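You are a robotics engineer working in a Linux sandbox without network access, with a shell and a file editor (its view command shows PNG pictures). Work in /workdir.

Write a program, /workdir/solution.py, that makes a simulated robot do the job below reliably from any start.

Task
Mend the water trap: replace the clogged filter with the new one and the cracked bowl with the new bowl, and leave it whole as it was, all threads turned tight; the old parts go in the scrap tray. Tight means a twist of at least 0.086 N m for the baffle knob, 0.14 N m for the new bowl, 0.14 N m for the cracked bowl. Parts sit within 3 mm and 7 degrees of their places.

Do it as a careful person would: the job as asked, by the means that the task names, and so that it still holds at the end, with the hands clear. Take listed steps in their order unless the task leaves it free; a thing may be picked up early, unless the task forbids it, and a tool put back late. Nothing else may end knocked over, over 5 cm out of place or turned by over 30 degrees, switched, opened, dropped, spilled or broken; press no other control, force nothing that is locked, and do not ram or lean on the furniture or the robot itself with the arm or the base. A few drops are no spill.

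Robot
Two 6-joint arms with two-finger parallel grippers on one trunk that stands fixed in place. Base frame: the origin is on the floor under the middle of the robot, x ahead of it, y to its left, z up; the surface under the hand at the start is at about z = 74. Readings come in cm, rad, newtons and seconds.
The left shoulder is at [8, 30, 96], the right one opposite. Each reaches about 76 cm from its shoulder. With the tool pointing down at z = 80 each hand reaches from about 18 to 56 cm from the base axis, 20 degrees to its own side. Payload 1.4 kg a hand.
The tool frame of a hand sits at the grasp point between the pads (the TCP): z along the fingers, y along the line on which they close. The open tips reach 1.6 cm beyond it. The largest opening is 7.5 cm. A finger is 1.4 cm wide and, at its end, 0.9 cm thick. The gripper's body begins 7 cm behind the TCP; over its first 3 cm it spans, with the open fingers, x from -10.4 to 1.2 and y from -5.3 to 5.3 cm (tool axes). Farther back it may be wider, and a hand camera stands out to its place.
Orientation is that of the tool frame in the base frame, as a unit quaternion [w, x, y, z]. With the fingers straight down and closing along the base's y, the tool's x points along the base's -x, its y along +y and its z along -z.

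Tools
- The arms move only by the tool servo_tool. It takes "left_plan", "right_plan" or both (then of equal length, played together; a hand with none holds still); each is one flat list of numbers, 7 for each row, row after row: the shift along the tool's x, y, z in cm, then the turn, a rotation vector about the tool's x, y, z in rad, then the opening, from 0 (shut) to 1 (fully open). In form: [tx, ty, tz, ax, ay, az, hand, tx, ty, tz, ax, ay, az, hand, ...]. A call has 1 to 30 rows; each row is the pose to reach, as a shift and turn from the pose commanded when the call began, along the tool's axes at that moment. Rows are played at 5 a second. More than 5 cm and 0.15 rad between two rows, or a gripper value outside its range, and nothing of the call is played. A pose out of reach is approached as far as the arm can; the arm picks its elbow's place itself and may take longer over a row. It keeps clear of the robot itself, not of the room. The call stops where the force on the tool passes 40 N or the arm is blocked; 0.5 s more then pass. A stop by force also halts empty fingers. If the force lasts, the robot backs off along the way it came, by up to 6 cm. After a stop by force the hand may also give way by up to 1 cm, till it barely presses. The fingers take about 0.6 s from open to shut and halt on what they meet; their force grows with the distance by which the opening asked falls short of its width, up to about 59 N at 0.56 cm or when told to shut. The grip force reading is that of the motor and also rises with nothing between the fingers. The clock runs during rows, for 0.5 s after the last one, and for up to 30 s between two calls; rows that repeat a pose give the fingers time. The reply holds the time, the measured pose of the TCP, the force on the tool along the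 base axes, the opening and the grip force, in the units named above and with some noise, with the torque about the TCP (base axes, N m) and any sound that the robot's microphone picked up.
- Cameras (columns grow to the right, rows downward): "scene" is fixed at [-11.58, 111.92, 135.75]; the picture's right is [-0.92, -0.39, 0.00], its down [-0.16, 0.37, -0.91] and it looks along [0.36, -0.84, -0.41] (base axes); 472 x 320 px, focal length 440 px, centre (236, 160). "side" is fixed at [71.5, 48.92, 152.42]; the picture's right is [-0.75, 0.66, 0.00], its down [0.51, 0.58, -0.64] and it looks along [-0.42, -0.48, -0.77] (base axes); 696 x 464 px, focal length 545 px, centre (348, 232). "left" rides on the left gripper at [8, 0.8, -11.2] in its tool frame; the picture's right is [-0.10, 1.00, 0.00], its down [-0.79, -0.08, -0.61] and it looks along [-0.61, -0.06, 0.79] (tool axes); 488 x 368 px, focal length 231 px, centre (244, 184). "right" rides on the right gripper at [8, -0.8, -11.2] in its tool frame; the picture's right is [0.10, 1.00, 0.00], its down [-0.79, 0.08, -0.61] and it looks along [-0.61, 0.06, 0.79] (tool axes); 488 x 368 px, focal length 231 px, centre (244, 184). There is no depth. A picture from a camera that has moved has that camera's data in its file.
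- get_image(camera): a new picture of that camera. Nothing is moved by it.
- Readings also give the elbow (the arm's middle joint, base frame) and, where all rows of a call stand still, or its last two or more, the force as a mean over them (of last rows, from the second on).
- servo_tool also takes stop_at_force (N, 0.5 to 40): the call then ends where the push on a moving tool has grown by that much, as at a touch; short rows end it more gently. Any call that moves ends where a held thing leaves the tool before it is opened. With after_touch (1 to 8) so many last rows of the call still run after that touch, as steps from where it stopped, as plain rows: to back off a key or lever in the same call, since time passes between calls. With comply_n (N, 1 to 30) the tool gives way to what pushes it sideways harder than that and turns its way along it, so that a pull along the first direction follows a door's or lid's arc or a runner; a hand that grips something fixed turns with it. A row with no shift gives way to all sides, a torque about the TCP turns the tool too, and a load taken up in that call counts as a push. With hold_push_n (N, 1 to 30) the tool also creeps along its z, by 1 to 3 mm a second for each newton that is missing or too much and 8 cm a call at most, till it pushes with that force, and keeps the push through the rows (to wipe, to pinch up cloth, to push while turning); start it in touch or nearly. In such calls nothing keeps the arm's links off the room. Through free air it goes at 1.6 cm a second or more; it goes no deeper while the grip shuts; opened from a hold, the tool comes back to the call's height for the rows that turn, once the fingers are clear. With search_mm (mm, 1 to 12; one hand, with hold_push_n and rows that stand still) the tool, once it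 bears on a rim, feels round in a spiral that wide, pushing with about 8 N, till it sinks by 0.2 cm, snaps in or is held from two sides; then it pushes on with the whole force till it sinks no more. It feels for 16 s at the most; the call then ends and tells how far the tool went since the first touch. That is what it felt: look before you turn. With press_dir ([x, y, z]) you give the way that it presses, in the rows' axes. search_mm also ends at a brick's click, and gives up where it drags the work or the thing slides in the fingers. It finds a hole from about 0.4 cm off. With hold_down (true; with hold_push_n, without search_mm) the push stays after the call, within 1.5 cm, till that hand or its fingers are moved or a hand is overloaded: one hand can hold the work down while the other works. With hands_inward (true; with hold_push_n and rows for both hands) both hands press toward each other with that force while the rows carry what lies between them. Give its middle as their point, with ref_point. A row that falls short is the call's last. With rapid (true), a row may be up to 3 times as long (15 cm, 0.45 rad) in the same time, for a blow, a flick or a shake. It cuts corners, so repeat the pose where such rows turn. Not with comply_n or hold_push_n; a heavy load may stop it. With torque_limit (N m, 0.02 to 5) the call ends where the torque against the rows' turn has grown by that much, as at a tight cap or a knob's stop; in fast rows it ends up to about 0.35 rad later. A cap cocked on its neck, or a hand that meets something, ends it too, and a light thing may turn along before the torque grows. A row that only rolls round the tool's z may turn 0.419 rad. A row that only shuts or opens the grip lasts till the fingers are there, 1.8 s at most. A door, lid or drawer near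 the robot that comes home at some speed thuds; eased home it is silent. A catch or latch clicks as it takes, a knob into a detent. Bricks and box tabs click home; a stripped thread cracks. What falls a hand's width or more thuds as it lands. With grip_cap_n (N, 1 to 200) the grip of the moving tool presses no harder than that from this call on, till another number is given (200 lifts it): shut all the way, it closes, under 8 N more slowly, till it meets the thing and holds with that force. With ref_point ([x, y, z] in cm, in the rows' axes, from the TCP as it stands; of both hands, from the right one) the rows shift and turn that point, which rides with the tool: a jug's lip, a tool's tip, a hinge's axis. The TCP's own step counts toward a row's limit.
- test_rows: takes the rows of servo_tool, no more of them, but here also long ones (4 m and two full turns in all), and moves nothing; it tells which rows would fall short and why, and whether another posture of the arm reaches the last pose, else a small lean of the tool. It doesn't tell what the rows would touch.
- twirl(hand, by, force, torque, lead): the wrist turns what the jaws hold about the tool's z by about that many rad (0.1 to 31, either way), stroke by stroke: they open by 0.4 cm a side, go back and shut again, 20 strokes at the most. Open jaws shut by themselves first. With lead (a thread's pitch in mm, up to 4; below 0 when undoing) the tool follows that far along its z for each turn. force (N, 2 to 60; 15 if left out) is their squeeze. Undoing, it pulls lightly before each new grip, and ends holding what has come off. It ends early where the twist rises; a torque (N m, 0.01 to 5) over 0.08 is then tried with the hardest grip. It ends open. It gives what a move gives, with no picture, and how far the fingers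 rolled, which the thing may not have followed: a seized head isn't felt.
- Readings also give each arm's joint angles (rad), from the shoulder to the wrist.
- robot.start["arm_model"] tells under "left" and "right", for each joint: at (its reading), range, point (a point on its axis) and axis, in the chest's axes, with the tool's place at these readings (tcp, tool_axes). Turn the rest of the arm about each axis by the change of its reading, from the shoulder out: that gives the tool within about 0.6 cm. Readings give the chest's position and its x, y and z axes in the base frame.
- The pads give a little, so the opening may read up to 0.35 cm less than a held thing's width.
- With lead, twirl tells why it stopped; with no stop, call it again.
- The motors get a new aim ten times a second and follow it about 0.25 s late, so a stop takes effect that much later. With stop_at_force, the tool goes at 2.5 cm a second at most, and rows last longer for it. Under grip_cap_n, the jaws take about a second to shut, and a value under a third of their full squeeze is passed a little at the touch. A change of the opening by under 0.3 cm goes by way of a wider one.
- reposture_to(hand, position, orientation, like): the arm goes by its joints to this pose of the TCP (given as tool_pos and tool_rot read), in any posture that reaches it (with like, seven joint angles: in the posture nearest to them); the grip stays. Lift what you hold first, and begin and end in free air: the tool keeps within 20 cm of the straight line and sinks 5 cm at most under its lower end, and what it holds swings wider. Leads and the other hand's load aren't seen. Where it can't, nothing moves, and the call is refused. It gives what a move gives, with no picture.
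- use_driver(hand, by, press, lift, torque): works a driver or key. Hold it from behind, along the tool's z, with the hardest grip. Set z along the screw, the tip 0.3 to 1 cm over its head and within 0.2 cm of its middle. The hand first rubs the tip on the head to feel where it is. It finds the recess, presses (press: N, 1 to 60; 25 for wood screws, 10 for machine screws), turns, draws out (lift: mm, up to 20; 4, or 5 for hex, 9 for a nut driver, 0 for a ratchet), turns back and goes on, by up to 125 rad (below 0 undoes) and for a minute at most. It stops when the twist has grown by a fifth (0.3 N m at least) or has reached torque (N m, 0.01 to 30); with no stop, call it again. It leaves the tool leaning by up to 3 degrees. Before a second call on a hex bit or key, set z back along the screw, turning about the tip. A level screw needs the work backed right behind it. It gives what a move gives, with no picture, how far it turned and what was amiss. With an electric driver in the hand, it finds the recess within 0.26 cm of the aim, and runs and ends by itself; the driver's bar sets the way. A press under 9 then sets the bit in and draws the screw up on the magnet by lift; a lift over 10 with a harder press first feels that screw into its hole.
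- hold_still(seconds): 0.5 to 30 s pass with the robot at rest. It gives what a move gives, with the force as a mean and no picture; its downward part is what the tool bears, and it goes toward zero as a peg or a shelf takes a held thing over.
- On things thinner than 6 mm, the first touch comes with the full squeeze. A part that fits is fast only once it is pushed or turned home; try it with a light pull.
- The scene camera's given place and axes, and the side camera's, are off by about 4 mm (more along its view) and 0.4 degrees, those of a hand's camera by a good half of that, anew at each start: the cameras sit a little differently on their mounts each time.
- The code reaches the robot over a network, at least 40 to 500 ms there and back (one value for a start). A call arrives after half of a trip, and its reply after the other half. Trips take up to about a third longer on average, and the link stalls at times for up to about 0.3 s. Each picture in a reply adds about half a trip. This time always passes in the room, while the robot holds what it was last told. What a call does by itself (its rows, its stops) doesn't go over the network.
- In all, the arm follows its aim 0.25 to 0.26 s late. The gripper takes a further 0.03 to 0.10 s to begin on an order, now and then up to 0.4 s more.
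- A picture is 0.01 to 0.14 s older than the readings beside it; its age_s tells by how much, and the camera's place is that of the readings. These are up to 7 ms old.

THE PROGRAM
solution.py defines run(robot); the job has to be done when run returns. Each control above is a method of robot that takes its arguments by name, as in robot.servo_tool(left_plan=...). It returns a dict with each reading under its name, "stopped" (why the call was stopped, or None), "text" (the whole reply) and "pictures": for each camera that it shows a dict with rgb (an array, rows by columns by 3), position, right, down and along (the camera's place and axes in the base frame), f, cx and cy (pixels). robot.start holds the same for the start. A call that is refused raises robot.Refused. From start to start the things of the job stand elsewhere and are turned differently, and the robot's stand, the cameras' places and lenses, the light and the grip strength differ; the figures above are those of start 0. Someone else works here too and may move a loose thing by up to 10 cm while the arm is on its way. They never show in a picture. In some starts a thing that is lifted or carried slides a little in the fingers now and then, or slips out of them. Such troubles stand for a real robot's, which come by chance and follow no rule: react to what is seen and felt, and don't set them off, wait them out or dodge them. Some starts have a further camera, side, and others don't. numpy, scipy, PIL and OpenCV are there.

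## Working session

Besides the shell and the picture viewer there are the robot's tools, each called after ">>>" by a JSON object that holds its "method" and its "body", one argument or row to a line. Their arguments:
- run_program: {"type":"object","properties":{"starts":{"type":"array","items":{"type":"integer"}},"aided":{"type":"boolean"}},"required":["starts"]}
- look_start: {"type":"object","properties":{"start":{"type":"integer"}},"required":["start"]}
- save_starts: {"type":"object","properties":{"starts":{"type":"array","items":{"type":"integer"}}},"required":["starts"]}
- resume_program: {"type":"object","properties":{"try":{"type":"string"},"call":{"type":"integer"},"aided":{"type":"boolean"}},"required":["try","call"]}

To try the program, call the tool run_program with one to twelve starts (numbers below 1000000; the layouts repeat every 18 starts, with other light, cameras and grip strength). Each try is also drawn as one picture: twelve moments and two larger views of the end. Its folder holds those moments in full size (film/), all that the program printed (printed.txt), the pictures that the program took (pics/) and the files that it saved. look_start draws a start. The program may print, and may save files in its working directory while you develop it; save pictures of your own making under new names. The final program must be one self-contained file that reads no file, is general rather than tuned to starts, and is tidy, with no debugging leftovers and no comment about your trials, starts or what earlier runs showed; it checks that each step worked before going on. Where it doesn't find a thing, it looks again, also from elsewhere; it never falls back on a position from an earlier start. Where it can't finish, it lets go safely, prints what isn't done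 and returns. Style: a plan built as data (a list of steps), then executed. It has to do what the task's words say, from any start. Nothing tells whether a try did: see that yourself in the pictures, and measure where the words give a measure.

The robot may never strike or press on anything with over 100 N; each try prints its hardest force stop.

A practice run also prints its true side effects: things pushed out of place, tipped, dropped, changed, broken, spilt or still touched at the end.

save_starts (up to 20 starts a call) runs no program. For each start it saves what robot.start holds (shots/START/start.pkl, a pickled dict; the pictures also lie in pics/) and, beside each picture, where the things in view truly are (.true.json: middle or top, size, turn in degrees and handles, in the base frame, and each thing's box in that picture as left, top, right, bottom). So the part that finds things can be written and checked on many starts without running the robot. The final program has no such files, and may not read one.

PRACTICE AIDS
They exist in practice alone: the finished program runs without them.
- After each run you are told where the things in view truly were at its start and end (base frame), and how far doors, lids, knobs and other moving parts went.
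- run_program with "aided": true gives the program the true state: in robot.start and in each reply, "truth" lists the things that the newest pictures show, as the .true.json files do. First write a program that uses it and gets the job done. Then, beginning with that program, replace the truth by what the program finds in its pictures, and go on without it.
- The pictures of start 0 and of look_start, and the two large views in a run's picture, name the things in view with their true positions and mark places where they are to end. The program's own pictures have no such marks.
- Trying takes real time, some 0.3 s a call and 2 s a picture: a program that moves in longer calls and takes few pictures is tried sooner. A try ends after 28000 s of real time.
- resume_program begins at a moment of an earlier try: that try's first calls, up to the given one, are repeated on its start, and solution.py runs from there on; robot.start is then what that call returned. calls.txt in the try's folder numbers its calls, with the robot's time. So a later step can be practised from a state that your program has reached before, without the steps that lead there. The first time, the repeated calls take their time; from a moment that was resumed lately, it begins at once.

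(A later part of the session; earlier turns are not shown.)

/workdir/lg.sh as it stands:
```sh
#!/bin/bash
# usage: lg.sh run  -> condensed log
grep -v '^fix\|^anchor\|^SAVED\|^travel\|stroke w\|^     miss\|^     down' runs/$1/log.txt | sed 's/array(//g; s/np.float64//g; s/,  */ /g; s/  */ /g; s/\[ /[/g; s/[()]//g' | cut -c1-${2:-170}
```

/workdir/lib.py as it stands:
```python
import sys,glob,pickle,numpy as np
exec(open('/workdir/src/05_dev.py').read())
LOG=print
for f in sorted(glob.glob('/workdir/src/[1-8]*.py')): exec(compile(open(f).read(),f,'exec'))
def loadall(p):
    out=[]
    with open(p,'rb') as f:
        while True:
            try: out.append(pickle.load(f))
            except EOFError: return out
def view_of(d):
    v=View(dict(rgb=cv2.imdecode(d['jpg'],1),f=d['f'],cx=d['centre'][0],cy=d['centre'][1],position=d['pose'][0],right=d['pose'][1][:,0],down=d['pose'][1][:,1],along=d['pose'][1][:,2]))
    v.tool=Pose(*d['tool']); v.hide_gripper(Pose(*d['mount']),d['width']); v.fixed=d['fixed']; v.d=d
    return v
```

```bash
cd /workdir && ./lg.sh 027_start4 160 | grep -v 'spot .* None None' | sed -n '125,175p'; echo ......; ./lg.sh 027_start6 160 | grep -v 'spot .* None None' | head -150
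```

```text
===== 8 put the baffle knob on the stud
search baffle knob [-5.08 11.92 0.69]
no fix right pw 0.49
no fix right pw 0.36
no fix right pw 0.67
TROUBLE put the baffle knob on the stud not found: baffle knob
 in hand baffle knob same q 0.42 free q 0.56 [0.18 -0. 0.16 -0.01 0.39 -0. ] err E[-0.08 0.23 0.12] t2 w 2.47
SLID baffle knob [-0.18 -0. -0.16 0.01 0.39 -0. ] E[0. 0.22 0.02] t2
TROUBLE free the hands there is no room to put the baffle knob down
no fix left pw 0.41
 in hand baffle knob same q 0.59 free q 0.46 [-0.12 0.02 -0.25 0. -0.39 -0. ] err E[-0.02 0.23 0.02] t2 w 2.47
TROUBLE free the hands there is no room to put the baffle knob down
no fix left pw 0.39
 in hand baffle knob same q 0.59 free q 0.58 [-0.17 -0.04 0.16 -0. -0.04 -0. ] err E[-0.05 0.22 0.02] t2 w 2.47
TROUBLE free the hands there is no room to put the baffle knob down
===== 8 put the baffle knob on the stud
search baffle knob [-5.08 11.92 0.69]
no fix right pw 0.41
no fix right pw 0.00
TROUBLE put the baffle knob on the stud not found: baffle knob
no fix left pw 0.43
 in hand baffle knob same q 0.58 free q 0.45 [-0.15 0.02 -0.2 0. -0.39 -0. ] err E[-0.01 0.13 -0.06] t2 w 2.47
TROUBLE free the hands there is no room to put the baffle knob down
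no fix left pw 0.43
 in hand baffle knob same q 0.56 free q 0.52 [-0.18 -0.03 -0.18 0.02 -0.41 -0. ] err E[-0.03 0.12 0.04] t2 w 2.47
TROUBLE free the hands there is no room to put the baffle knob down
 in hand baffle knob same q 0.56 free q 0.57 [0.1 0.03 -0.1 -0.01 0.02 0. ] err E[-0.03 0.18 0.03] t2 w 2.47
TROUBLE free the hands there is no room to put the baffle knob down
===== 8 put the baffle knob on the stud
search baffle knob [-5.08 11.92 0.69]
no fix right pw 0.71
no fix right pw 0.53
no fix right pw 0.47
no fix right pw 0.00
TROUBLE put the baffle knob on the stud not found: baffle knob
no fix left pw 0.42
 in hand baffle knob same q 0.52 free q 0.54 [-0.08 -0.02 0.07 -0. -0.02 -0. ] err E[0.03 0.13 0.06] t1 w 2.47
TROUBLE free the hands there is no room to put the baffle knob down
no fix left pw 0.43
 in hand baffle knob same q 0.52 free q 0.54 [-0.09 -0.02 0.09 -0. -0.02 -0. ] err E[0. 0.12 0.06] t1 w 2.47
TROUBLE free the hands there is no room to put the baffle knob down
no fix left pw 0.43
 in hand baffle knob same q 0.54 free q 0.54 [-0.07 -0.01 0.07 -0. -0.01 -0. ] err E[-0.02 0.12 0.05] t1 w 2.47
TROUBLE free the hands there is no room to put the baffle knob down
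===== 8 put the baffle knob on the stud
search baffle knob [-5.08 11.92 0.69]
no fix right pw 0.46
no fix right pw 0.50
no fix right pw 0.00
no fix right pw 0.48
TROUBLE put the baffle knob on the stud not found: baffle knob
......
===== 0 find the trap the tray and the new parts
no fix right pw 0.46
no fix left pw 0.51
spot cracked bowl 1.62 [-4.99 1.53 2.97] [0.01 0. 1. ] E[0.04 0.04 -0.05] t0
spot scrap tray 0.96 [-4.5 -13.07 -0.12] [-0. 0. 1.] E[-0.01 -0.07 -0.12] t0
spot new bowl 0.55 [-13.45 22.73 0.97] [-0.03 1. -0.03] E[0.03 0.1 -0.22] t92
spot new filter 1.37 [-11.93 3.2 0.04] [-0. -0. 1.] E[-0.03 -0.01 0.04] t0
===== 1 unscrew the cracked bowl
 gauge cracked bowl q 0.55 shown 2.00 [0.02 -0.03 3.05] [-0.01 0. ] 'E[-0.01 0. 0.03] t0'
strokes left -0.1 -2.6111218664935856 1.4388781335064
 gauge cracked bowl q 0.52 shown 2.00 [0.04 -0.02 3.5 ] [-0.01 0. ] 'E[-0.01 -0.01 0.07] t0'
===== 2 put the cracked bowl in the scrap tray
choose cracked bowl 5.71 'left' [-5.5 1.78 7.05] [0.45 -0.26 -0.85] 2.2
 confirm cracked bowl q 0.49 shown 1.00 [-0.01 0.02 -0.11] 'E[-0.03 0. -0.03] t0'
 confirm cracked bowl q 0.60 shown 1.00 [0.05 -0.03 -0.15] 'E[0.01 -0.03 -0.08] t0'
 confirm cracked bowl q 0.68 shown 1.00 [-0.01 0.01 -0.09] 'E[0.01 -0.01 -0.01] t0'
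 gripped cracked bowl 4.09
 confirm cracked bowl q 0.67 shown 1.00 [-0.04 -0.08 -0.08] 'E[0.05 -0.01 -0. ] t0'
 head 276 still 46.3 risen 199.4
 in hand cracked bowl same q 0.49 free q 0.66 [0.01 0.02 0.08 -0. -0.01 0. ] err E[0.02 -0.08 0.07] t1 w 4.09
SLID cracked bowl [0.04 0. -0.07 -0. -0.01 -0. ] E[0.03 -0.06 -0. ] t1
 in hand cracked bowl same q 0.63 free q 0.62 [-0.08 0.01 0.06 -0. -0.02 0. ] err E[0.06 -0.08 -0.01] t1 w 4.09
 confirm scrap tray q 0.77 shown 0.76 [-0. 0.05 -0.04] 'E[-0. -0.01 -0.04] t0'
 confirm cracked bowl q 0.69 shown 1.00 [-0.07 0.25 0.15] 'E[-0.11 0.01 0.13] t0'
===== 3 unscrew the baffle knob
 gauge baffle knob q 0.86 shown 2.00 [-0.01 -0.06 6.62] [-0.01 0.02] 'E[-0.02 -0.05 0.01] t0'
strokes left -0.1 -2.615030209011714 1.4349697909882715
 gauge baffle knob q 0.74 shown 2.00 [0.02 0.06 7.2 ] [0.01 0. ] 'E[0.01 0.01 -0.01] t0'
===== 4 set the baffle knob aside
choose baffle knob 5.07 'left' [-5.03 1.36 9.05] [0. 0. -1.] 2.2
 confirm baffle knob q 0.87 shown 1.00 [0.01 0.04 -0.06] 'E[0.02 0.05 -0.07] t0'
 confirm baffle knob q 0.85 shown 1.00 [-0. 0. -0.04] 'E[0.02 0.05 -0.05] t0'
 confirm baffle knob q 0.81 shown 1.00 [-0. 0.04 -0.09] 'E[0.02 0.09 -0.1 ] t0'
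 gripped baffle knob 2.54
 confirm baffle knob q 0.84 shown 1.00 [0. 0.05 -0.15] 'E[0.02 0.04 -0.16] t0'
 head 428 still 106.4 risen 362.6
 in hand baffle knob same q 0.44 free q 0.77 [-0.2 -0.01 0.39 0.01 -0.03 -0. ] err E[-0. 0.13 0.03] t1 w 2.54
SLID baffle knob [0.06 0.2 -0.39 0.03 -0.01 -0. ] E[0.05 0.31 -0.35] t1
 in hand baffle knob same q 0.62 free q 0.63 [0.02 -0.01 -0.02 0. 0. 0. ] err E[0.05 0.28 -0.41] t2 w 2.54
 confirm baffle knob q 0.69 shown 1.00 [-0.19 -0.14 -0.02] 'E[0.01 0.05 -0.03] t0'
===== 5 put the clogged filter in the scrap tray
choose clogged filter 6.00 'right' [-4.86 1.45 6.45] [0. 0. -1.] 2.2
 confirm clogged filter q 0.74 shown 0.95 [-0.04 -0.03 -0.07] 'E[0.06 -0. -0.07] t0'
 confirm clogged filter q 0.76 shown 0.95 [0. -0.01 -0.04] 'E[0.06 -0.02 -0.04] t0'
 confirm clogged filter q 0.78 shown 0.95 [0.03 -0. -0.02] 'E[0.08 -0.01 -0.02] t0'
 gripped clogged filter 1.82
 confirm clogged filter q 0.73 shown 0.95 [0.05 -0.19 0.1 ] 'E[0.14 -0.09 0.1 ] t1'
 in hand clogged filter same q 0.46 free q 0.83 [-0.3 -0.01 0.28 -0.02 0.01 0. ] err E[0.09 -0.13 -0.05] t0 w 1.82
SLID clogged filter [-0.25 0.16 -0.28 -0.02 0. -0. ] E[-0.16 0.05 -0.33] t0
 in hand clogged filter same q 0.82 free q 0.87 [-0.02 -0.01 0.05 -0. 0.02 0. ] err E[-0.1 0.15 -0.28] t1 w 1.82
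 confirm scrap tray q 0.93 shown 0.73 [0.09 -0.11 -0.08] 'E[0.08 -0.13 -0.08] t0'
 confirm clogged filter q 0.87 shown 1.00 [-0.04 -0.06 -0.06] 'E[0.04 0. -0.06] t0'
===== 6 measure the bare stud
 gauge trap head q 0.62 shown 2.00 [-0.03 -0.02 -0.04] [-0.01 -0. ] 'E[0.45 -0.02 0.01] t0'
===== 7 put the new filter on the stud
choose new filter 5.23 'right' [-12.2 3.35 2.2 ] [0.45 -0.26 -0.85] 2.2
 confirm new filter q 0.85 shown 1.00 [0.01 0.02 -0.02] 'E[-0.02 0.02 -0.02] t0'
 confirm new filter q 0.75 shown 1.00 [-0. 0.01 -0.02] 'E[-0.02 0.02 -0.02] t0'
 confirm new filter q 0.80 shown 1.00 [0.01 -0. 0.04] 'E[-0.01 0.02 0.04] t0'
 gripped new filter 1.83
 confirm new filter q 0.72 shown 1.00 [-0.06 -0.09 -0.03] 'E[0.03 0.02 -0.03] t0'
 in hand new filter same q 0.73 free q 0.82 [-0.25 0.04 -0.18 -0.02 -0.14 -0.01] err E[-0.05 0. -0.04] t0 w 1.83
 in hand new filter same q 0.67 free q 0.71 [-0.37 0.02 -0.12 -0. -0.16 -0.01] err E[0.07 -0. 0.02] t0 w 1.83
 in hand new filter same q 0.63 free q 0.69 [-0.41 -0.01 -0.09 0.01 -0.17 0. ] err E[0.01 -0.06 -0.02] t0 w 1.83
 in hand new filter same q 0.58 free q 0.56 [-0.4 0.07 -0.28 -0.02 -0.2 -0.02] err E[0.06 0. 0.08] t1 w 1.83
 dipped [-0.07 -0.06 -0.01]
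 in hand new filter same q 0.59 free q 0.66 [-0.43 0.04 -0.07 -0.01 -0.17 -0.01] err E[0.06 -0.05 -0.01] t1 w 1.83
 in hand new filter same q 0.66 free q 0.74 [-0.33 0.02 -0.28 -0.01 -0.19 -0. ] err E[0.03 -0.06 -0. ] t0 w 1.83
 in hand new filter same q 0.60 free q 0.65 [-0.53 0.03 -0.34 -0.01 -0.27 -0.01] err E[-0.01 0. -0. ] t1 w 1.83
 dipped [-0.13 -0.09 -0.05]
 in hand new filter same q 0.52 free q 0.53 [-0.43 0.09 -0.32 -0.03 -0.23 -0.02] err E[0.03 -0.09 0.05] t1 w 1.79
 in hand new filter same q 0.62 free q 0.72 [-0.4 -0.04 -0.11 0.02 -0.17 0.01] err E[-0.03 -0.04 -0. ] t0 w 1.79
SLID new filter [-0.33 0.23 -0.11 0.1 0.14 -0. ] E[-0.19 0.07 -0.13] t0
 in hand new filter same q 0.56 free q 0.72 [0.48 0.04 0.11 -0. 0.2 -0. ] err E[-0.06 0.1 -0.16] t9 w 1.79
SLID new filter [0.36 -0.26 0.23 -0.1 -0.17 0. ] E[0.09 -0.03 0.05] t9
 in hand new filter same q 0.77 free q 0.79 [0.01 0.02 0.03 -0.01 0.01 -0.01] err E[0.03 -0.11 0.04] t2 w 1.79
spot new bowl 0.00 [-4.84 -1.14 -0.02] [0. 0. 1.] E[8.77 -27.34 2.45] t92
 in hand new filter same q 0.67 free q 0.73 [0.03 0.02 0.06 -0.01 0.02 -0.01] err E[0.02 -0.02 0.1 ] t2 w 1.79
 in hand new filter same q 0.71 free q 0.68 [-0.04 -0. 0.09 -0. 0.01 -0. ] err E[0.02 -0.04 0.03] t1 w 1.79
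 dipped [-0.02 -0.03 0.05]
 in hand new filter same q 0.64 free q 0.70 [-0.37 -0.01 -0.2 0. -0.18 0. ] err E[0.01 -0.03 0.05] t2 w 1.79
 in hand new filter same q 0.69 free q 0.67 [-0.41 0.03 -0.29 -0.01 -0.21 -0. ] err E[0.02 -0.07 0.11] t2 w 1.79
 in hand new filter same q 0.70 free q 0.69 [-0.42 0.03 -0.29 -0.01 -0.22 -0. ] err E[0.02 -0.08 0.11] t2 w 1.79
 dipped [-0.01 0.01 -0. ]
 in hand new filter same q 0.72 free q 0.68 [-0.03 0.01 0.08 -0.01 0. -0.01] err E[0.05 -0.1 0.1 ] t2 w 1.79
 in hand new filter same q 0.67 free q 0.62 [-0.06 0.01 0.12 -0. 0. -0. ] err E[0.1 -0.02 0.09] t2 w 1.79
 in hand new filter same q 0.71 free q 0.66 [-0.45 -0.02 -0.12 0.01 -0.19 0. ] err E[0.09 -0.09 0.02] t3 w 1.79
 dipped [-0.08 -0.08 0.08]
 in hand new filter same q 0.74 free q 0.75 [-0.09 0.02 0.12 -0.01 -0.01 -0.01] err E[0.07 -0.02 0.08] t3 w 1.79
 in hand new filter same q 0.69 free q 0.70 [-0.46 -0.01 -0.1 0.01 -0.19 0. ] err E[0.03 -0.06 0.09] t2 w 1.79
 in hand new filter same q 0.72 free q 0.69 [-0.47 0.01 -0.33 -0.01 -0.26 -0. ] err E[0.04 -0.05 0.07] t2 w 1.79
 dipped [-0.02 -0.03 0.02]
 in hand new filter same q 0.63 free q 0.72 [-0.35 0.01 -0.24 -0.01 -0.19 -0.01] err E[0.06 -0.07 0.02] t2 w 1.79
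 in hand new filter same q 0.68 free q 0.63 [-0.08 0.01 0.15 -0. -0. -0. ] err E[0.04 -0.09 0.09] t2 w 1.79
 in hand new filter same q 0.67 free q 0.70 [-0.44 0. -0.12 -0. -0.19 -0. ] err E[0.09 -0.08 0.12] t2 w 1.79
 dipped [-0.03 -0.01 0.07]
 in hand new filter same q 0.68 free q 0.68 [-0.06 0.02 0.13 -0.01 0.01 -0. ] err E[0.05 -0.1 0.07] t2 w 1.79
 in hand new filter same q 0.62 free q 0.66 [-0.47 0. -0.08 -0. -0.19 -0. ] err E[0.06 -0.06 0.08] t2 w 1.79
 in hand new filter same q 0.61 free q 0.63 [-0.47 -0. -0.09 0. -0.19 0. ] err E[0.07 -0.05 0.1 ] t2 w 1.79
 dipped [-0.01 -0.04 0.06]
 in hand new filter same q 0.65 free q 0.67 [-0.46 0.01 -0.07 -0. -0.18 -0. ] err E[0.02 -0.04 0.06] t2 w 1.79
TROUBLE put the new filter on the stud the new filter does not go over the stud
 in hand new filter same q 0.63 free q 0.66 [0.29 0.03 0.22 -0.01 0.16 -0.01] err E[0.09 -0.03 0.06] t2 w 1.79
 in hand new filter same q 0.71 free q 0.71 [-0.01 0.02 0.03 -0.01 0. -0.01] err E[0.06 0.02 0.04] t2 w 1.79
 confirm new filter q 0.85 shown 1.00 [-0.01 -0.32 -0.05] 'E[0.01 -0.02 -0.05] t0'
===== 7 put the new filter on the stud
choose new filter 5.33 'right' [-10.29 8.77 2.2 ] [0.5 -0.14 -0.85] 2.2
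 confirm new filter q 0.86 shown 1.00 [0.03 0.01 -0.06] 'E[0.04 -0.01 -0.06] t0'
 confirm new filter q 0.76 shown 1.00 [0. -0.01 -0.03] 'E[0.04 -0.02 -0.03] t0'
 confirm new filter q 0.77 shown 1.00 [0. 0.01 0.01] 'E[0.04 -0.01 0.01] t0'
 gripped new filter 1.79
 confirm new filter q 0.68 shown 1.00 [-0.07 -0.28 -0.06] 'E[-0.03 0.01 -0.06] t0'
 in hand new filter same q 0.72 free q 0.79 [0.07 0.04 0.06 -0.01 0.03 -0.01] err E[-0.02 -0.04 0.02] t0 w 1.79
 in hand new filter same q 0.62 free q 0.72 [-0.28 0.04 -0.22 -0.01 -0.16 -0.01] err E[0.04 0.01 0.01] t0 w 1.79
 in hand new filter same q 0.64 free q 0.71 [-0.34 0.04 -0.16 -0.01 -0.16 -0.01] err E[0.04 0.01 -0. ] t0 w 1.79
 in hand new filter same q 0.59 free q 0.63 [-0.07 -0. 0.17 0.01 0.01 0. ] err E[0.05 -0.01 0.02] t1 w 1.79
 dipped [-0.11 -0.06 0.02]
 in hand new filter same q 0.62 free q 0.69 [-0.44 0.03 -0.05 -0. -0.17 -0. ] err E[0.02 -0.06 0.02] t1 w 1.79
 in hand new filter same q 0.53 free q 0.62 [-0.43 0.03 -0.42 -0.01 -0.26 -0.01] err E[0.05 -0.02 0.02] t0 w 1.79
 in hand new filter same q 0.50 free q 0.64 [-0.52 0.1 -0.27 -0.03 -0.26 -0.02] err E[0.01 -0.08 -0.01] t0 w 1.79
SLID new filter [-0.56 0.21 -0.04 0.09 0.24 0.01] E[-0.26 0.02 -0.09] t0
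 in hand new filter same q 0.43 free q 0.57 [0.45 -0.05 -0.19 -0.02 0.11 -0.02] err E[-0.2 0.03 -0.09] t14 w 1.79
SLID new filter [0.18 -0.05 0.45 -0.09 -0.08 -0. ] E[-0.12 0.08 0.35] t14
 in hand new filter same q 0.42 free q 0.59 [-0.74 -0.01 0. -0.01 -0.25 -0.01] err E[-0.14 0. 0.39] t9 w 1.79
SLID new filter [-0.49 0.28 -0.48 0.11 0.23 0. ] E[-0.36 0.15 -0.12] t9
TROUBLE put the new filter on the stud there is no room to put the new filter down
 in hand new filter same q 0.50 free q 0.70 [0.95 -0.04 0.67 -0. 0.49 -0. ] err E[-0.33 0.1 -0.18] t9 w 1.79
SLID new filter [1.03 -0.54 0.1 -0.24 -0.43 0.01] E[0.19 -0.15 -0.08] t9
 in hand new filter same q 0.68 free q 0.74 [-0.46 0.05 -0.37 -0.02 -0.25 -0.01] err E[0.11 -0.02 -0.13] t5 w 1.79
 confirm new filter q 0.80 shown 1.00 [-0.11 -0.21 -0.04] 'E[0.02 -0.01 -0.04] t0'
===== 7 put the new filter on the stud
choose new filter 5.33 'right' [-10.39 8.87 2.2 ] [0.5 -0.14 -0.85] 2.2
 confirm new filter q 0.84 shown 1.00 [0.05 0.02 -0.02] 'E[0.06 0. -0.02] t0'
 confirm new filter q 0.76 shown 1.00 [0. -0.01 -0.09] 'E[0.06 -0.01 -0.09] t0'
 confirm new filter q 0.76 shown 1.00 [-0. 0.01 0.04] 'E[0.06 0. 0.04] t0'
 gripped new filter 1.78
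 confirm new filter q 0.82 shown 1.00 [-0.03 -0.29 -0.01] 'E[0.01 -0.07 -0.01] t0'
 in hand new filter same q 0.74 free q 0.85 [0.03 0.03 0.04 -0.01 0.03 -0.01] err E[-0.02 0.03 0.02] t1 w 1.78
SLID new filter [0.04 -0.04 -0.02 -0.02 -0.02 -0. ] E[-0. 0.01 0. ] t1
 in hand new filter same q 0.72 free q 0.74 [-0.04 -0.01 0.05 -0. -0. -0. ] err E[0.06 -0.1 -0.02] t2 w 1.78
 in hand new filter same q 0.72 free q 0.70 [-0.43 -0.06 -0.29 0.01 -0.22 0.01] err E[0.03 -0.08 0.01] t2 w 1.78
 in hand new filter same q 0.73 free q 0.78 [-0.01 -0. 0.03 -0.01 0.01 -0.01] err E[0.02 -0.1 -0.02] t1 w 1.78
 dipped [-0.04 -0.06 -0.02]
 in hand new filter same q 0.71 free q 0.72 [-0.41 0. -0.19 -0.01 -0.18 -0.01] err E[0.09 -0.06 -0.02] t1 w 1.78
 in hand new filter same q 0.68 free q 0.73 [-0.07 -0.01 0.1 -0.01 0. -0. ] err E[0.09 -0.13 0.01] t1 w 1.78
 in hand new filter same q 0.71 free q 0.65 [-0.54 0.01 -0.33 -0.01 -0.27 -0.01] err E[0.03 -0.14 0.01] t1 w 1.78
 dipped [-0.07 -0.08 -0.19]
 in hand new filter same q 0.70 free q 0.66 [-0.36 0.1 -0.23 -0.04 -0.18 -0.02] err E[0.09 -0.08 0.01] t1 w 1.78
 gauge new filter q 0.78 shown 1.90 [-0. 0.02 4.21] [0. -0.] 'E[0.03 -0. 0.01] t0'
===== 8 put the baffle knob on the stud
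```

```bash
cd /workdir && ./lg.sh 027_start6 160 | grep -v 'spot .* None None' | sed -n '150,215p'; echo ......; ./lg.sh 027_start16 160 | grep -v 'spot .* None None' | head -110; grep -l search_mm exp/* old/* -r
```

```text
===== 8 put the baffle knob on the stud
choose baffle knob 5.57 'right' [-10.5 14.94 1.95] [0.5 -0.14 -0.85] 2.2
 confirm baffle knob q 0.73 shown 1.00 [-0. -0.03 0.01] 'E[0. 0.02 0. ] t0'
 confirm baffle knob q 0.99 shown 1.00 [0.01 0.01 0.11] 'E[0.02 0.03 0.1 ] t0'
 confirm baffle knob q 0.99 shown 1.00 [-0. -0.01 0.12] 'E[0.01 0.02 0.11] t0'
 gripped baffle knob 2.49
 confirm baffle knob q 0.87 shown 1.00 [-0.04 -0.13 0.15] 'E[0.08 -0.01 0.14] t0'
 in hand baffle knob same q 0.69 free q 0.87 [0.09 0. -0.13 -0.01 -0. 0.01] err E[-0.03 0.01 -0.04] t1 w 2.49
SLID baffle knob [0. -0.01 0.16 -0.01 0. -0.02] E[-0.03 0.01 0.12] t1
 in hand baffle knob same q 0.53 free q 0.59 [0.13 -0.07 -0.55 -0. -0.17 -0. ] err E[0.03 -0.01 0.13] t1 w 2.49
 in hand baffle knob same q 0.58 free q 0.83 [0.18 -0.02 -0.24 -0.01 0.01 0.01] err E[0.02 -0.01 0.16] t0 w 2.49
SLID baffle knob [0.04 0.01 0.3 -0.01 -0.01 -0.01] E[0.06 0. 0.46] t0
 in hand baffle knob same q 0.65 free q 0.63 [0.09 -0.04 0. -0. 0.02 -0. ] err E[0.05 -0.04 0.5 ] t1 w 2.49
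 in hand baffle knob same q 0.72 free q 0.70 [0.2 -0.01 -0.05 -0. 0.1 -0. ] err E[0.04 -0.03 0.46] t1 w 2.49
 in hand baffle knob same q 0.78 free q 0.60 [0.3 -0.02 -0.01 0. 0.2 0. ] err E[0.06 -0.02 0.5 ] t0 w 2.49
 dipped [0.08 -0.04 0.15]
 in hand baffle knob same q 0.66 free q 0.63 [-0.39 0.03 0.1 0. -0.19 0. ] err E[0.1 -0.04 0.44] t0 w 2.50
 in hand baffle knob same q 0.71 free q 0.73 [0.03 0. 0.12 0. 0.08 -0. ] err E[0.06 -0.07 0.47] t1 w 2.50
 in hand baffle knob same q 0.66 free q 0.64 [-0.06 -0.01 0.16 0.01 0.03 0. ] err E[0.03 0.02 0.47] t0 w 2.50
 dipped [-0.02 -0.08 0.16]
 in hand baffle knob same q 0.67 free q 0.73 [-0.05 0.01 0.19 0. 0.06 -0. ] err E[0.03 0.01 0.45] t0 w 2.50
 in hand baffle knob same q 0.68 free q 0.73 [0.03 0.01 0.18 0.01 0.11 0. ] err E[0.09 -0.02 0.45] t2 w 2.49
 in hand baffle knob same q 0.64 free q 0.64 [-0.15 -0.03 -0.12 0. -0.15 0.01] err E[0.09 -0.07 0.43] t2 w 2.49
 dipped [-0.03 -0.05 0.21]
 in hand baffle knob same q 0.67 free q 0.69 [-0.01 0.01 0.21 0.01 0.08 0. ] err E[0.11 0.01 0.5 ] t2 w 2.49
 in hand baffle knob same q 0.69 free q 0.74 [0.02 0.01 0.21 0. 0.11 -0. ] err E[0.03 -0.04 0.5 ] t1 w 2.49
 in hand baffle knob same q 0.62 free q 0.68 [0.16 -0.05 -0.07 0.01 0.06 0. ] err E[0.04 -0.03 0.51] t1 w 2.49
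 dipped [-0.14 0.09 0.2 ]
 in hand baffle knob same q 0.64 free q 0.71 [0.04 -0.03 0.11 0.01 0.08 0. ] err E[0.04 -0.04 0.49] t1 w 2.49
 in hand baffle knob same q 0.71 free q 0.75 [-0.4 0.02 0.13 -0. -0.19 -0. ] err E[0.06 -0.01 0.47] t1 w 2.49
 in hand baffle knob same q 0.72 free q 0.72 [-0.4 0.02 0.13 -0. -0.19 -0. ] err E[0.07 -0. 0.46] t0 w 2.49
 dipped [0.01 -0.12 0.16]
 in hand baffle knob same q 0.71 free q 0.74 [-0.1 -0. 0.24 0.01 0.06 0. ] err E[0.09 0. 0.45] t0 w 2.49
 in hand baffle knob same q 0.66 free q 0.77 [-0.31 -0.01 0.03 0.01 -0.17 0.01] err E[0.02 -0.07 0.49] t1 w 2.49
SLID baffle knob [-0.21 0.14 -0.18 0.09 0.14 -0. ] E[-0.09 0. 0.3 ] t1
 in hand baffle knob same q 0.74 free q 0.66 [0.56 -0.05 -0.2 0. 0.24 0. ] err E[-0.06 0.1 0.27] t9 w 2.49
 in hand baffle knob same q 0.39 free q 0.70 [0.19 0.01 0.38 0.01 0.22 0.01] err E[-0.04 0.07 0.27] t5 w 2.49
SLID baffle knob [0.33 -0.21 -0.16 -0.1 -0.19 0. ] E[0.16 -0.07 0.09] t5
TROUBLE put the baffle knob on the stud the baffle knob keeps sliding in the fingers
 in hand baffle knob same q 0.66 free q 0.68 [-0.3 0.01 -0.3 0. -0.32 0. ] err E[0.11 -0.1 0.09] t6 w 2.49
 in hand baffle knob same q 0.40 free q 0.64 [-0.35 0.01 -0.25 0. -0.25 0. ] err E[0.15 0.04 -0.01] t0 w 2.49
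SLID baffle knob [-0.41 0.11 0.03 0.07 0.24 0. ] E[-0.09 0.09 0.01] t0
 in hand baffle knob same q 0.58 free q 0.51 [-0.31 0.03 0.45 0. -0.02 0. ] err E[-0.14 0.05 0. ] t0 w 2.49
 confirm baffle knob q 0.05 shown 1.00 [0.63 -0.02 0. ] 'E[-0.97 -0.22 -7.21] t0'
search baffle knob [-10. 15. 0.69]
no fix left pw 0.57
no fix right pw 0.57
no fix right pw 0.55
no fix right pw 0.44
no fix left pw 0.44
no fix left pw 0.55
no fix left pw 0.40
no fix right pw 0.44
TROUBLE free the hands not found: baffle knob
===== 8 put the baffle knob on the stud
search baffle knob [-10. 15. 0.69]
no fix right pw 0.46
no fix right pw 0.42
no fix left pw 0.45
no fix left pw 0.44
no fix right pw 0.48
TROUBLE put the baffle knob on the stud not found: baffle knob
===== 8 put the baffle knob on the stud
search baffle knob [-10. 15. 0.69]
no fix right pw 0.47
no fix right pw 0.49
......
===== 0 find the trap the tray and the new parts
spot cracked bowl 0.85 [-5.02 1.48 2.99] [0. 0.01 1. ] E[0. 0.01 -0.04] t0
spot scrap tray 1.28 [-4.34 -13.17 -0. ] [-0. 0.01 1. ] E[0.15 -0.16 -0. ] t0
spot new bowl 0.70 [-14.11 0.64 0.12] [0.01 -0. 1. ] E[0.02 0.03 0.09] t0
spot new filter 0.52 [-17.62 9.77 -1.09] [-0. -0.01 1. ] E[-0.02 0.06 -0.09] t0
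===== 1 unscrew the cracked bowl
 gauge cracked bowl q 0.51 shown 2.00 [0.05 0.02 3.1 ] [-0.01 -0. ] 'E[0.01 0. 0.08] t0'
strokes left 0.0 -2.713191734485819 1.4368082655141665
 gauge cracked bowl q 0.49 shown 2.00 [-0.09 -0.07 3.46] [-0. -0.] 'E[0. -0.07 0.04] t0'
===== 2 put the cracked bowl in the scrap tray
choose cracked bowl 6.39 'left' [-5.2 1.54 7.21] [0. 0. -1.] 2.2
 confirm cracked bowl q 0.49 shown 1.00 [-0.02 0.06 0.12] 'E[-0.01 -0.02 0.16] t0'
 confirm cracked bowl q 0.51 shown 1.00 [-0.04 0.08 0.14] 'E[-0.03 0.03 0.18] t0'
 confirm cracked bowl q 0.51 shown 1.00 [0.09 -0.09 0.06] 'E[0.03 -0.04 0.09] t0'
 gripped cracked bowl 4.01
 confirm cracked bowl q 0.61 shown 0.98 [0.05 -0.05 0.04] 'E[0.04 0.05 0.08] t0'
 head 148 still 20.7 risen 44.0
 in hand cracked bowl same q 0.53 free q 0.59 [0.04 0.01 -0.06 -0. -0.01 -0. ] err E[-0.04 0.05 0.04] t1 w 4.01
 in hand cracked bowl same q 0.74 free q 0.82 [-0.07 0.01 0.01 -0. -0.02 -0. ] err E[0.02 -0.06 0.01] t0 w 4.01
 confirm scrap tray q 0.48 shown 0.81 [-0.17 0.26 -0.07] 'E[-0.04 0.11 -0.07] t0'
 confirm cracked bowl q 0.74 shown 1.00 [-0.1 0.29 0.1 ] 'E[-0.04 -0.11 0.07] t0'
===== 3 unscrew the baffle knob
 gauge baffle knob q 0.78 shown 2.00 [0.07 0.02 6.61] [0. 0.01] 'E[-0.02 -0.04 -0. ] t0'
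strokes left 0.0 -2.713461581099381 1.436538418900604
 gauge baffle knob q 0.66 shown 2.00 [-0. -0.03 7.21] [0.01 0.03] 'E[-0.02 -0.06 -0. ] t0'
===== 4 set the baffle knob aside
choose baffle knob 5.56 'left' [-5.13 1.55 9.06] [0. 0. -1.] 2.2
 confirm baffle knob q 0.73 shown 1.00 [0. 0.03 0.05] 'E[-0.02 -0.02 0.05] t0'
 confirm baffle knob q 0.70 shown 1.00 [-0.01 0.01 0.03] 'E[-0.03 -0.01 0.02] t0'
 confirm baffle knob q 0.61 shown 1.00 [0.06 -0.04 -0.02] 'E[0.03 -0.04 -0.03] t0'
 gripped baffle knob 2.52
 confirm baffle knob q 0.63 shown 1.00 [-0.07 -0.14 -0.13] 'E[0.05 -0.08 -0.14] t1'
 head 402 still 69.6 risen 140.2
 in hand baffle knob same q 0.56 free q 0.62 [-0.25 -0.02 0.33 -0. -0.09 -0. ] err E[0.07 -0.09 0.01] t1 w 2.52
 in hand baffle knob same q 0.49 free q 0.60 [-0.13 0.02 0.3 -0.02 -0.02 -0. ] err E[0.09 -0.03 -0.06] t1 w 2.52
SLID baffle knob [0.1 -0.08 -0.3 -0. -0.03 0. ] E[0.17 -0.11 -0.36] t1
 in hand baffle knob same q 0.55 free q 0.57 [-0.07 -0.03 0.08 -0.01 -0.02 0. ] err E[0.19 -0.12 -0.31] t1 w 2.52
 confirm baffle knob q 0.65 shown 1.00 [-0.17 0.19 -0.01] 'E[0.02 0. -0.02] t0'
===== 5 put the clogged filter in the scrap tray
choose clogged filter 6.65 'left' [-5.12 1.59 6.45] [0. 0. -1.] 2.2
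 confirm clogged filter q 0.69 shown 0.95 [-0.07 0.07 0.03] 'E[0.01 0.04 0.03] t0'
 confirm clogged filter q 0.67 shown 0.95 [-0. 0.02 0.01] 'E[-0. 0.05 0.01] t0'
 confirm clogged filter q 0.67 shown 0.94 [0.05 -0.02 0.02] 'E[0.04 0.03 0.02] t0'
 gripped clogged filter 1.79
 confirm clogged filter q 0.71 shown 0.95 [-0.02 -0.02 0.01] 'E[-0.05 0.02 0.01] t0'
 in hand clogged filter same q 0.77 free q 0.80 [-0.21 -0.03 0.19 0.02 -0.02 0. ] err E[-0.01 -0.02 -0.02] t0 w 1.79
 in hand clogged filter same q 0.58 free q 0.48 [-0.59 0.05 0.81 0. -0.46 0. ] err E[-0.07 -0.09 -0.02] t0 w 1.79
 confirm scrap tray q 0.67 shown 0.68 [-0.11 -0.2 -0.14] 'E[-0.16 -0.08 -0.14] t0'
 confirm clogged filter q 0.62 shown 1.00 [0.17 0.18 -0.19] 'E[0.08 0.08 -0.19] t0'
===== 6 measure the bare stud
 gauge trap head q 0.63 shown 2.00 [0.01 0.04 0.04] [0. -0.] 'E[0.49 -0.03 0.09] t0'
===== 7 put the new filter on the stud
choose new filter 4.34 'left' [-17.35 9.92 1.55] [-0.45 -0.26 -0.85] 2.2
 confirm new filter q 0.88 shown 1.00 [-0.01 -0.04 -0.1 ] 'E[-0.02 0.02 -0.1 ] t0'
 confirm new filter q 0.85 shown 1.00 [0.01 0.03 -0.22] 'E[-0.02 0.05 -0.22] t0'
 confirm new filter q 0.76 shown 1.00 [0. -0.01 -0.14] 'E[-0.01 0.03 -0.14] t0'
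choose new filter 4.47 'left' [-17.31 9.82 1.55] [-0.5 -0.14 -0.85] 2.2
 confirm new filter q 0.81 shown 1.00 [-0.02 -0.02 -0.1 ] 'E[-0.03 0.02 -0.1 ] t0'
 confirm new filter q 0.72 shown 1.00 [0.01 0.02 -0.27] 'E[-0.02 0.04 -0.27] t0'
 confirm new filter q 0.80 shown 1.00 [0.01 0.01 -0.11] 'E[-0. 0.04 -0.11] t0'
choose new filter 4.44 'left' [-17.3 9.83 1.55] [-0.5 -0.14 -0.85] 2.2
 confirm new filter q 0.85 shown 1.00 [-0.04 -0. -0.08] 'E[-0.04 0.03 -0.08] t0'
 confirm new filter q 0.71 shown 1.00 [0.03 0.02 -0.29] 'E[-0.01 0.05 -0.29] t0'
 confirm new filter q 0.78 shown 1.00 [0.02 -0.01 -0.19] 'E[0.01 0.03 -0.19] t0'
choose new filter 4.44 'left' [-17.28 9.82 1.55] [-0.5 -0.14 -0.85] 2.2
 confirm new filter q 0.94 shown 1.00 [-0.04 0. -0.1 ] 'E[-0.03 0.03 -0.1 ] t0'
 confirm new filter q 0.81 shown 1.00 [0.02 0. -0.23] 'E[-0.01 0.04 -0.23] t0'
 confirm new filter q 0.69 shown 1.00 [0.01 0.01 -0.11] 'E[-0. 0.04 -0.11] t0'
choose new filter 4.43 'left' [-17.3 9.83 1.55] [-0.5 -0.14 -0.85] 2.2
 confirm new filter q 0.91 shown 1.00 [0.02 0.01 -0.11] 'E[0.01 0.04 -0.11] t0'
 confirm new filter q 0.68 shown 1.00 [-0.03 0. -0.25] 'E[-0.01 0.04 -0.25] t0'
 confirm new filter q 0.71 shown 1.00 [0.01 -0.01 -0.13] 'E[-0. 0.03 -0.13] t0'
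choose new filter 4.44 'left' [-17.3 9.82 1.55] [-0.5 -0.14 -0.85] 2.2
 confirm new filter q 0.94 shown 1.00 [-0.01 0.01 -0.11] 'E[-0.01 0.04 -0.11] t0'
 confirm new filter q 0.86 shown 1.00 [0. -0. -0.22] 'E[-0.01 0.04 -0.22] t0'
 confirm new filter q 0.76 shown 1.00 [-0.01 0. -0.19] 'E[-0.02 0.04 -0.19] t0'
choose new filter 4.54 'left' [-17.34 9.9 1.55] [-0.45 -0.26 -0.85] 2.2
 confirm new filter q 0.96 shown 1.00 [0.02 0.01 -0.1 ] 'E[-0. 0.05 -0.1 ] t0'
 confirm new filter q 0.87 shown 1.00 [-0.02 0. -0.25] 'E[-0.02 0.05 -0.25] t0'
 confirm new filter q 0.91 shown 1.00 [0.02 -0.02 -0.13] 'E[-0. 0.03 -0.13] t0'
choose new filter 4.47 'left' [-17.29 9.81 1.55] [-0.5 -0.14 -0.85] 2.2
 confirm new filter q 0.94 shown 1.00 [-0.03 0.01 -0.11] 'E[-0.02 0.04 -0.11] t0'
 confirm new filter q 0.91 shown 1.00 [0.01 -0.01 -0.28] 'E[-0.01 0.03 -0.28] t0'
 confirm new filter q 0.62 shown 1.00 [0.01 0.01 -0.11] 'E[-0. 0.04 -0.11] t0'
TROUBLE put the new filter on the stud the new filter could not be picked up
===== 7 put the new filter on the stud
choose new filter 4.44 'left' [-17.3 9.82 1.55] [-0.5 -0.14 -0.85] 2.2
 confirm new filter q 0.96 shown 1.00 [-0.01 -0.02 -0.1 ] 'E[-0.01 0.02 -0.1 ] t0'
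 confirm new filter q 0.77 shown 1.00 [0.01 0.01 -0.24] 'E[-0. 0.04 -0.24] t0'
 confirm new filter q 0.86 shown 1.00 [0. 0. -0.1] 'E[-0. 0.03 -0.1 ] t0'
choose new filter 4.44 'left' [-17.29 9.82 1.55] [-0.5 -0.14 -0.85] 2.2
 confirm new filter q 0.94 shown 1.00 [-0.02 0.01 -0.1 ] 'E[-0.02 0.04 -0.1 ] t0'
 confirm new filter q 0.90 shown 1.00 [0.01 -0. -0.25] 'E[-0. 0.03 -0.25] t0'
 confirm new filter q 0.74 shown 1.00 [-0. -0. -0.15] 'E[-0. 0.03 -0.15] t0'
choose new filter 4.44 'left' [-17.3 9.81 1.55] [-0.5 -0.14 -0.85] 2.2
 confirm new filter q 0.94 shown 1.00 [0.01 0.02 -0.1 ] 'E[0. 0.04 -0.1 ] t0'
 confirm new filter q 0.94 shown 1.00 [-0.01 -0.01 -0.28] 'E[-0.01 0.04 -0.28] t0'
 confirm new filter q 0.73 shown 1.00 [0.01 -0. -0.14] 'E[-0. 0.03 -0.14] t0'
choose new filter 4.44 'left' [-17.29 9.81 1.55] [-0.5 -0.14 -0.85] 2.2
 confirm new filter q 0.95 shown 1.00 [-0.03 -0. -0.1 ] 'E[-0.02 0.03 -0.1 ] t0'
 confirm new filter q 0.83 shown 1.00 [0.01 0. -0.29] 'E[-0.01 0.03 -0.29] t0'
 confirm new filter q 0.89 shown 1.00 [0.01 0. -0.17] 'E[-0. 0.03 -0.17] t0'
choose new filter 4.44 'left' [-17.3 9.82 1.55] [-0.5 -0.14 -0.85] 2.2
 confirm new filter q 0.99 shown 1.00 [-0.03 0.01 -0.1 ] 'E[-0.03 0.04 -0.1 ] t0'
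 confirm new filter q 0.95 shown 1.00 [0.02 0. -0.29] 'E[-0.01 0.04 -0.29] t0'
 confirm new filter q 0.68 shown 1.00 [0.01 -0. -0.12] 'E[0. 0.03 -0.12] t0'
choose new filter 4.44 'left' [-17.29 9.82 1.55] [-0.5 -0.14 -0.85] 2.2
 confirm new filter q 0.94 shown 1.00 [-0.01 0.01 -0.11] 'E[-0. 0.03 -0.11] t0'
 confirm new filter q 0.97 shown 1.00 [0. 0. -0.22] 'E[-0. 0.04 -0.22] t0'
 confirm new filter q 0.76 shown 1.00 [-0. -0. -0.13] 'E[-0.01 0.03 -0.13] t0'
```

```bash
cd /workdir && grep -n 'choose new filter 4.47' runs/027_start16/log.txt | head -1; n=$(grep -n 'choose new filter 4.47' runs/027_start16/log.txt | head -1 | cut -d: -f1); sed -n "$((n-14)),$((n+12))p" runs/027_start16/log.txt | cut -c1-220; cat data.py | head -60; ls runs/027_start16 | head -30
```

```text
206:choose new filter 4.47 ('left', array([-17.31,   9.82,   1.55]), array([-0.5 , -0.14, -0.85]), 2.2)
spot scrap tray 0.00 None None
spot baffle knob 0.00 None None
   gauge trap head q 0.63 shown 2.00 (array([0.01, 0.04, 0.04]), array([ 0., -0.]), 'E[ 0.49 -0.03  0.09] t0')
===== 7 put the new filter on the stud
SAVED 7 at call 237 t=653 cpu 75
choose new filter 4.34 ('left', array([-17.35,   9.92,   1.55]), array([-0.45, -0.26, -0.85]), 2.2)
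travel left [-17.35   9.92  10.5 ] yaw 0.5 lift 2 short 0.00
fix left pw 0.53 n 363 surprise 5 [ 0.13  0.07 -0.09] [ 0.01 -0.35 -0.17]
   confirm new filter q 0.88 shown 1.00 (array([-0.01, -0.04, -0.1 ]), 'E[-0.02  0.02 -0.1 ] t0')
spot baffle knob 0.00 None None
fix left pw 0.57 n 280 surprise 2 [ 0.04  0.02 -0.06] [ 0.03 -0.2  -0.01]
   confirm new filter q 0.85 shown 1.00 (array([ 0.01,  0.03, -0.22]), 'E[-0.02  0.05 -0.22] t0')
fix left pw 0.49 n 146 surprise 2 [-0.02  0.01 -0.  ] [ 0.22 -0.09  0.04]
   confirm new filter q 0.76 shown 1.00 (array([ 0.  , -0.01, -0.14]), 'E[-0.01  0.03 -0.14] t0')
choose new filter 4.47 ('left', array([-17.31,   9.82,   1.55]), array([-0.5 , -0.14, -0.85]), 2.2)
travel left [-17.31   9.82  10.5 ] yaw 0.3 lift 1 short 0.00
fix left pw 0.57 n 228 surprise 0 [ 0.02  0.04 -0.04] [-0.05  0.   -0.07]
   confirm new filter q 0.81 shown 1.00 (array([-0.02, -0.02, -0.1 ]), 'E[-0.03  0.02 -0.1 ] t0')
spot baffle knob 0.00 None None
fix left pw 0.55 n 189 surprise 2 [ 0.07  0.04 -0.09] [-0.23 -0.08 -0.1 ]
   confirm new filter q 0.72 shown 1.00 (array([ 0.01,  0.02, -0.27]), 'E[-0.02  0.04 -0.27] t0')
fix left pw 0.57 n 176 surprise 2 [-0.02  0.06 -0.06] [-0.1   0.02 -0.02]
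   confirm new filter q 0.80 shown 1.00 (array([ 0.01,  0.01, -0.11]), 'E[-0.    0.04 -0.11] t0')
choose new filter 4.44 ('left', array([-17.3 ,   9.83,   1.55]), array([-0.5 , -0.14, -0.85]), 2.2)
travel left [-17.3    9.83  10.5 ] yaw 0.3 lift 1 short 0.00
fix left pw 0.58 n 226 surprise 1 [0.02 0.05 0.  ] [ 0.01 -0.01 -0.06]
   confirm new filter q 0.85 shown 1.00 (array([-0.04, -0.  , -0.08]), 'E[-0.04  0.03 -0.08] t0')
from lib import *
RUNS=['020_start8','023_start1','023_start3','023_start4','023_start16','025_start1','025_start7','025_start13']
KINDS={'cracked bowl':BOWL,'new bowl':BOWL,'baffle knob':KNOB,'new filter':FILTER,'clogged filter':FILTER}
def true_pose(d,name):
    for t in d['truth'] or []:
        if t['name']==name and 'centre' in t:
            c=np.array(t['centre'])-d['true_board']
            if name=='scrap tray': return Pose(c-EZ*1.25,turn(EZ*np.radians(t['yaw']+90)))
            if t['tilt']<=2: return along(c-EZ*Bench().parts[name].shape.height/2)
def good_views(run,step=1):
    V=loadall('runs/%s/views.pkl'%run); out=[]
    for k,d in enumerate(V):
        if k%step: continue
        v=view_of(d); v.k=k; v.run=run
        sh=np.array(V[-1 if d['hand']==V[-1]['hand'] else [i for i,e in enumerate(V) if e['hand']==d['hand']][-1]]['board'])-d['board']
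        v.pose=v.pose.moved(-sh); v.tool=v.tool.moved(-sh); v.width=d['width']
        out.append(v)
    return out

G=np.array(list(itertools.product(np.arange(-12.,13,1.3),np.arange(-4.,18,1.3),[0.])))
def sights(run,step=1,limit=200):
    vs=[v for v in good_views(run) if v.fixed][:limit]; mats={}
    for v in vs:
        uv=v.pixels(G); ok=v.shows(uv)
        if ok.sum()>40: mats.setdefault(v.d['hand'],[]).append(np.median(v.sample(v.rgb,uv[ok]),0))
    last={}
    for v in vs:
        for t in v.d['truth']:
            if 'centre' in t: last[t['name']]=t
        if v.k%step: continue
        b=Bench(); b.head.pose=along([-5,1.5,0]); d=dict(v.d,truth=list(last.values()))
        for n,p in b.parts.items(): p.pose=true_pose(d,n)
        b.tray.pose=true_pose(d,'scrap tray')
        s=Sight(v,np.median(mats[v.d['hand']],0),b); s.fresh=[t['name'] for t in v.d['truth'] if 'centre' in t]
        yield s
def draw(s,part,m,half=None,z=None,true=None):
    v=s.view; e=s.last; hit,shade=s.fit
    uv=v.pixels(e.points); c=(uv.min(0)+uv.max(0))/2; half=half or int(np.ptp(uv,axis=0).max()/2+8); z=z or 300/(2*half)
    x,y=int(c[0])-half,int(c[1])-half
    im=cv2.copyMakeBorder(v.rgb.astype(np.uint8)[...,::-1].copy(),300,300,300,300,0)[y+300:y+300+2*half,x+300:x+300+2*half]
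    im=cv2.resize(im,(300,300),interpolation=cv2.INTER_CUBIC)
    for u,h,sh in zip(uv,hit,shade): cv2.circle(im,tuple(int(a) for a in (u-[x,y])*z),1,(int(255*(1-sh)),int(255*h),int(255*(1-h))),-1)
    return im

import glob as _g
SURVEYS=sorted(r[5:] for r in _g.glob('runs/026_*'))+RUNS
def mat_of(vs):
    mats={}
    for v in vs:
        uv=v.pixels(G); ok=v.shows(uv)
        if ok.sum()>40: mats.setdefault(v.d['hand'],[]).append(np.median(v.sample(v.rgb,uv[ok]),0))
    return {k:np.median(m,0) for k,m in mats.items()}
def survey_of(run):
    vs=good_views(run)[:12]; mats=mat_of(vs); b=Bench(); T={}
    for v in vs:
        for t in v.d['truth']:
            if 'centre' in t: T[t['name']]=np.array(t['centre'])-v.d['true_board']
    return b,[Sight(v,mats[v.d['hand']],b) for v in vs],T
calls.pkl
calls.txt
film
film.png
log.txt
pics
printed.txt
solution.py
state_0_0.pkl
state_1_27.pkl
state_2_75.pkl
state_3_95.pkl
state_4_192.pkl
state_5_214.pkl
state_6_232.pkl
state_7_237.pkl
state_7_304.pkl
state_7_370.pkl
state_7_436.pkl
state_7_502.pkl
state_7_568.pkl
views.pkl
```

```bash
cd /workdir && cat lib.py; cat > t25.py <<'E'
from data import *
V=loadall('runs/027_start16/views.pkl')
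ims=[]
for d in V:
    if 237<d['n']<256:
        print(d['n'],d['hand'],d['tool'][0],d['tool'][1][:,2],d['width'],d['q'])
        ims.append(cv2.imdecode(d['jpg'],1)[...,::-1])
cv2.imwrite('view/a.png',np.hstack(ims[:3]))
C=loadall('runs/027_start16/calls.pkl')
for c in C:
    if 237<c[0]<250: print(c[0],c[1],c[3]['left_tool_pos'],c[3]['left_joint angles'],c[3]['left_ft_force'],c[3]['stopped'])
E
python3 t25.py
```

```text
import sys,glob,pickle,numpy as np
exec(open('/workdir/src/05_dev.py').read())
LOG=print
for f in sorted(glob.glob('/workdir/src/[1-8]*.py')): exec(compile(open(f).read(),f,'exec'))
def loadall(p):
    out=[]
    with open(p,'rb') as f:
        while True:
            try: out.append(pickle.load(f))
            except EOFError: return out
def view_of(d):
    v=View(dict(rgb=cv2.imdecode(d['jpg'],1),f=d['f'],cx=d['centre'][0],cy=d['centre'][1],position=d['pose'][0],right=d['pose'][1][:,0],down=d['pose'][1][:,1],along=d['pose'][1][:,2]))
    v.tool=Pose(*d['tool']); v.hide_gripper(Pose(*d['mount']),d['width']); v.fixed=d['fixed']; v.d=d
    return v
240 left [-17.4   10.02  10.31] [-0.45 -0.26 -0.86] 4.03 [0.29 0.44 2.06 1.07 1.15 0.71]
242 left [-17.75  10.05   4.65] [-0.46 -0.26 -0.85] 4.03 [0.3  0.6  2.11 0.87 1.14 0.72]
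245 left [-17.72  10.02   2.2 ] [-0.47 -0.25 -0.84] 4.05 [0.3  0.69 2.1  0.81 1.14 0.71]
248 left [-17.19   9.94  10.27] [-0.5  -0.14 -0.85] 4.05 [0.38 0.53 1.93 1.18 1.22 0.53]
250 left [-17.49   9.91   4.8 ] [-0.51 -0.13 -0.85] 4.05 [0.38 0.67 1.98 1.   1.22 0.54]
253 left [-17.91  10.06   2.16] [-0.52 -0.13 -0.84] 4.02 [0.38 0.75 1.99 0.92 1.22 0.54]
238 servo_tool [23.6, 15.22, 86.16] [0.319, 0.412, 0.0, 2.039, 1.065, 1.176, 0.552] [-0.9, 0.5, 0.9] None
239 servo_tool [23.08, 15.07, 85.74] [0.291, 0.44, 0.0, 2.063, 1.07, 1.15, 0.707] [1.0, -0.1, 1.1] None
241 servo_tool [22.66, 14.94, 80.11] [0.298, 0.602, 0.0, 2.114, 0.873, 1.145, 0.716] [0.0, 0.8, 2.3] None
243 servo_tool [22.7, 14.91, 77.66] [0.298, 0.693, 0.0, 2.103, 0.805, 1.143, 0.712] [-2.0, 3.0, 6.9] None
244 servo_tool [22.73, 14.97, 77.68] [0.295, 0.691, 0.0, 2.103, 0.806, 1.145, 0.712] [1.9, 0.5, 1.2] None
246 servo_tool [22.91, 14.99, 82.03] [0.293, 0.559, 0.0, 2.086, 0.956, 1.145, 0.712] [-0.3, 0.7, -3.0] None
247 servo_tool [23.27, 14.91, 85.76] [0.374, 0.529, 0.0, 1.929, 1.176, 1.223, 0.529] [-0.4, 0.5, -2.5] None
249 servo_tool [22.87, 14.85, 80.27] [0.379, 0.672, 0.0, 1.976, 0.997, 1.22, 0.538] [-0.5, 1.4, 2.0] None
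```

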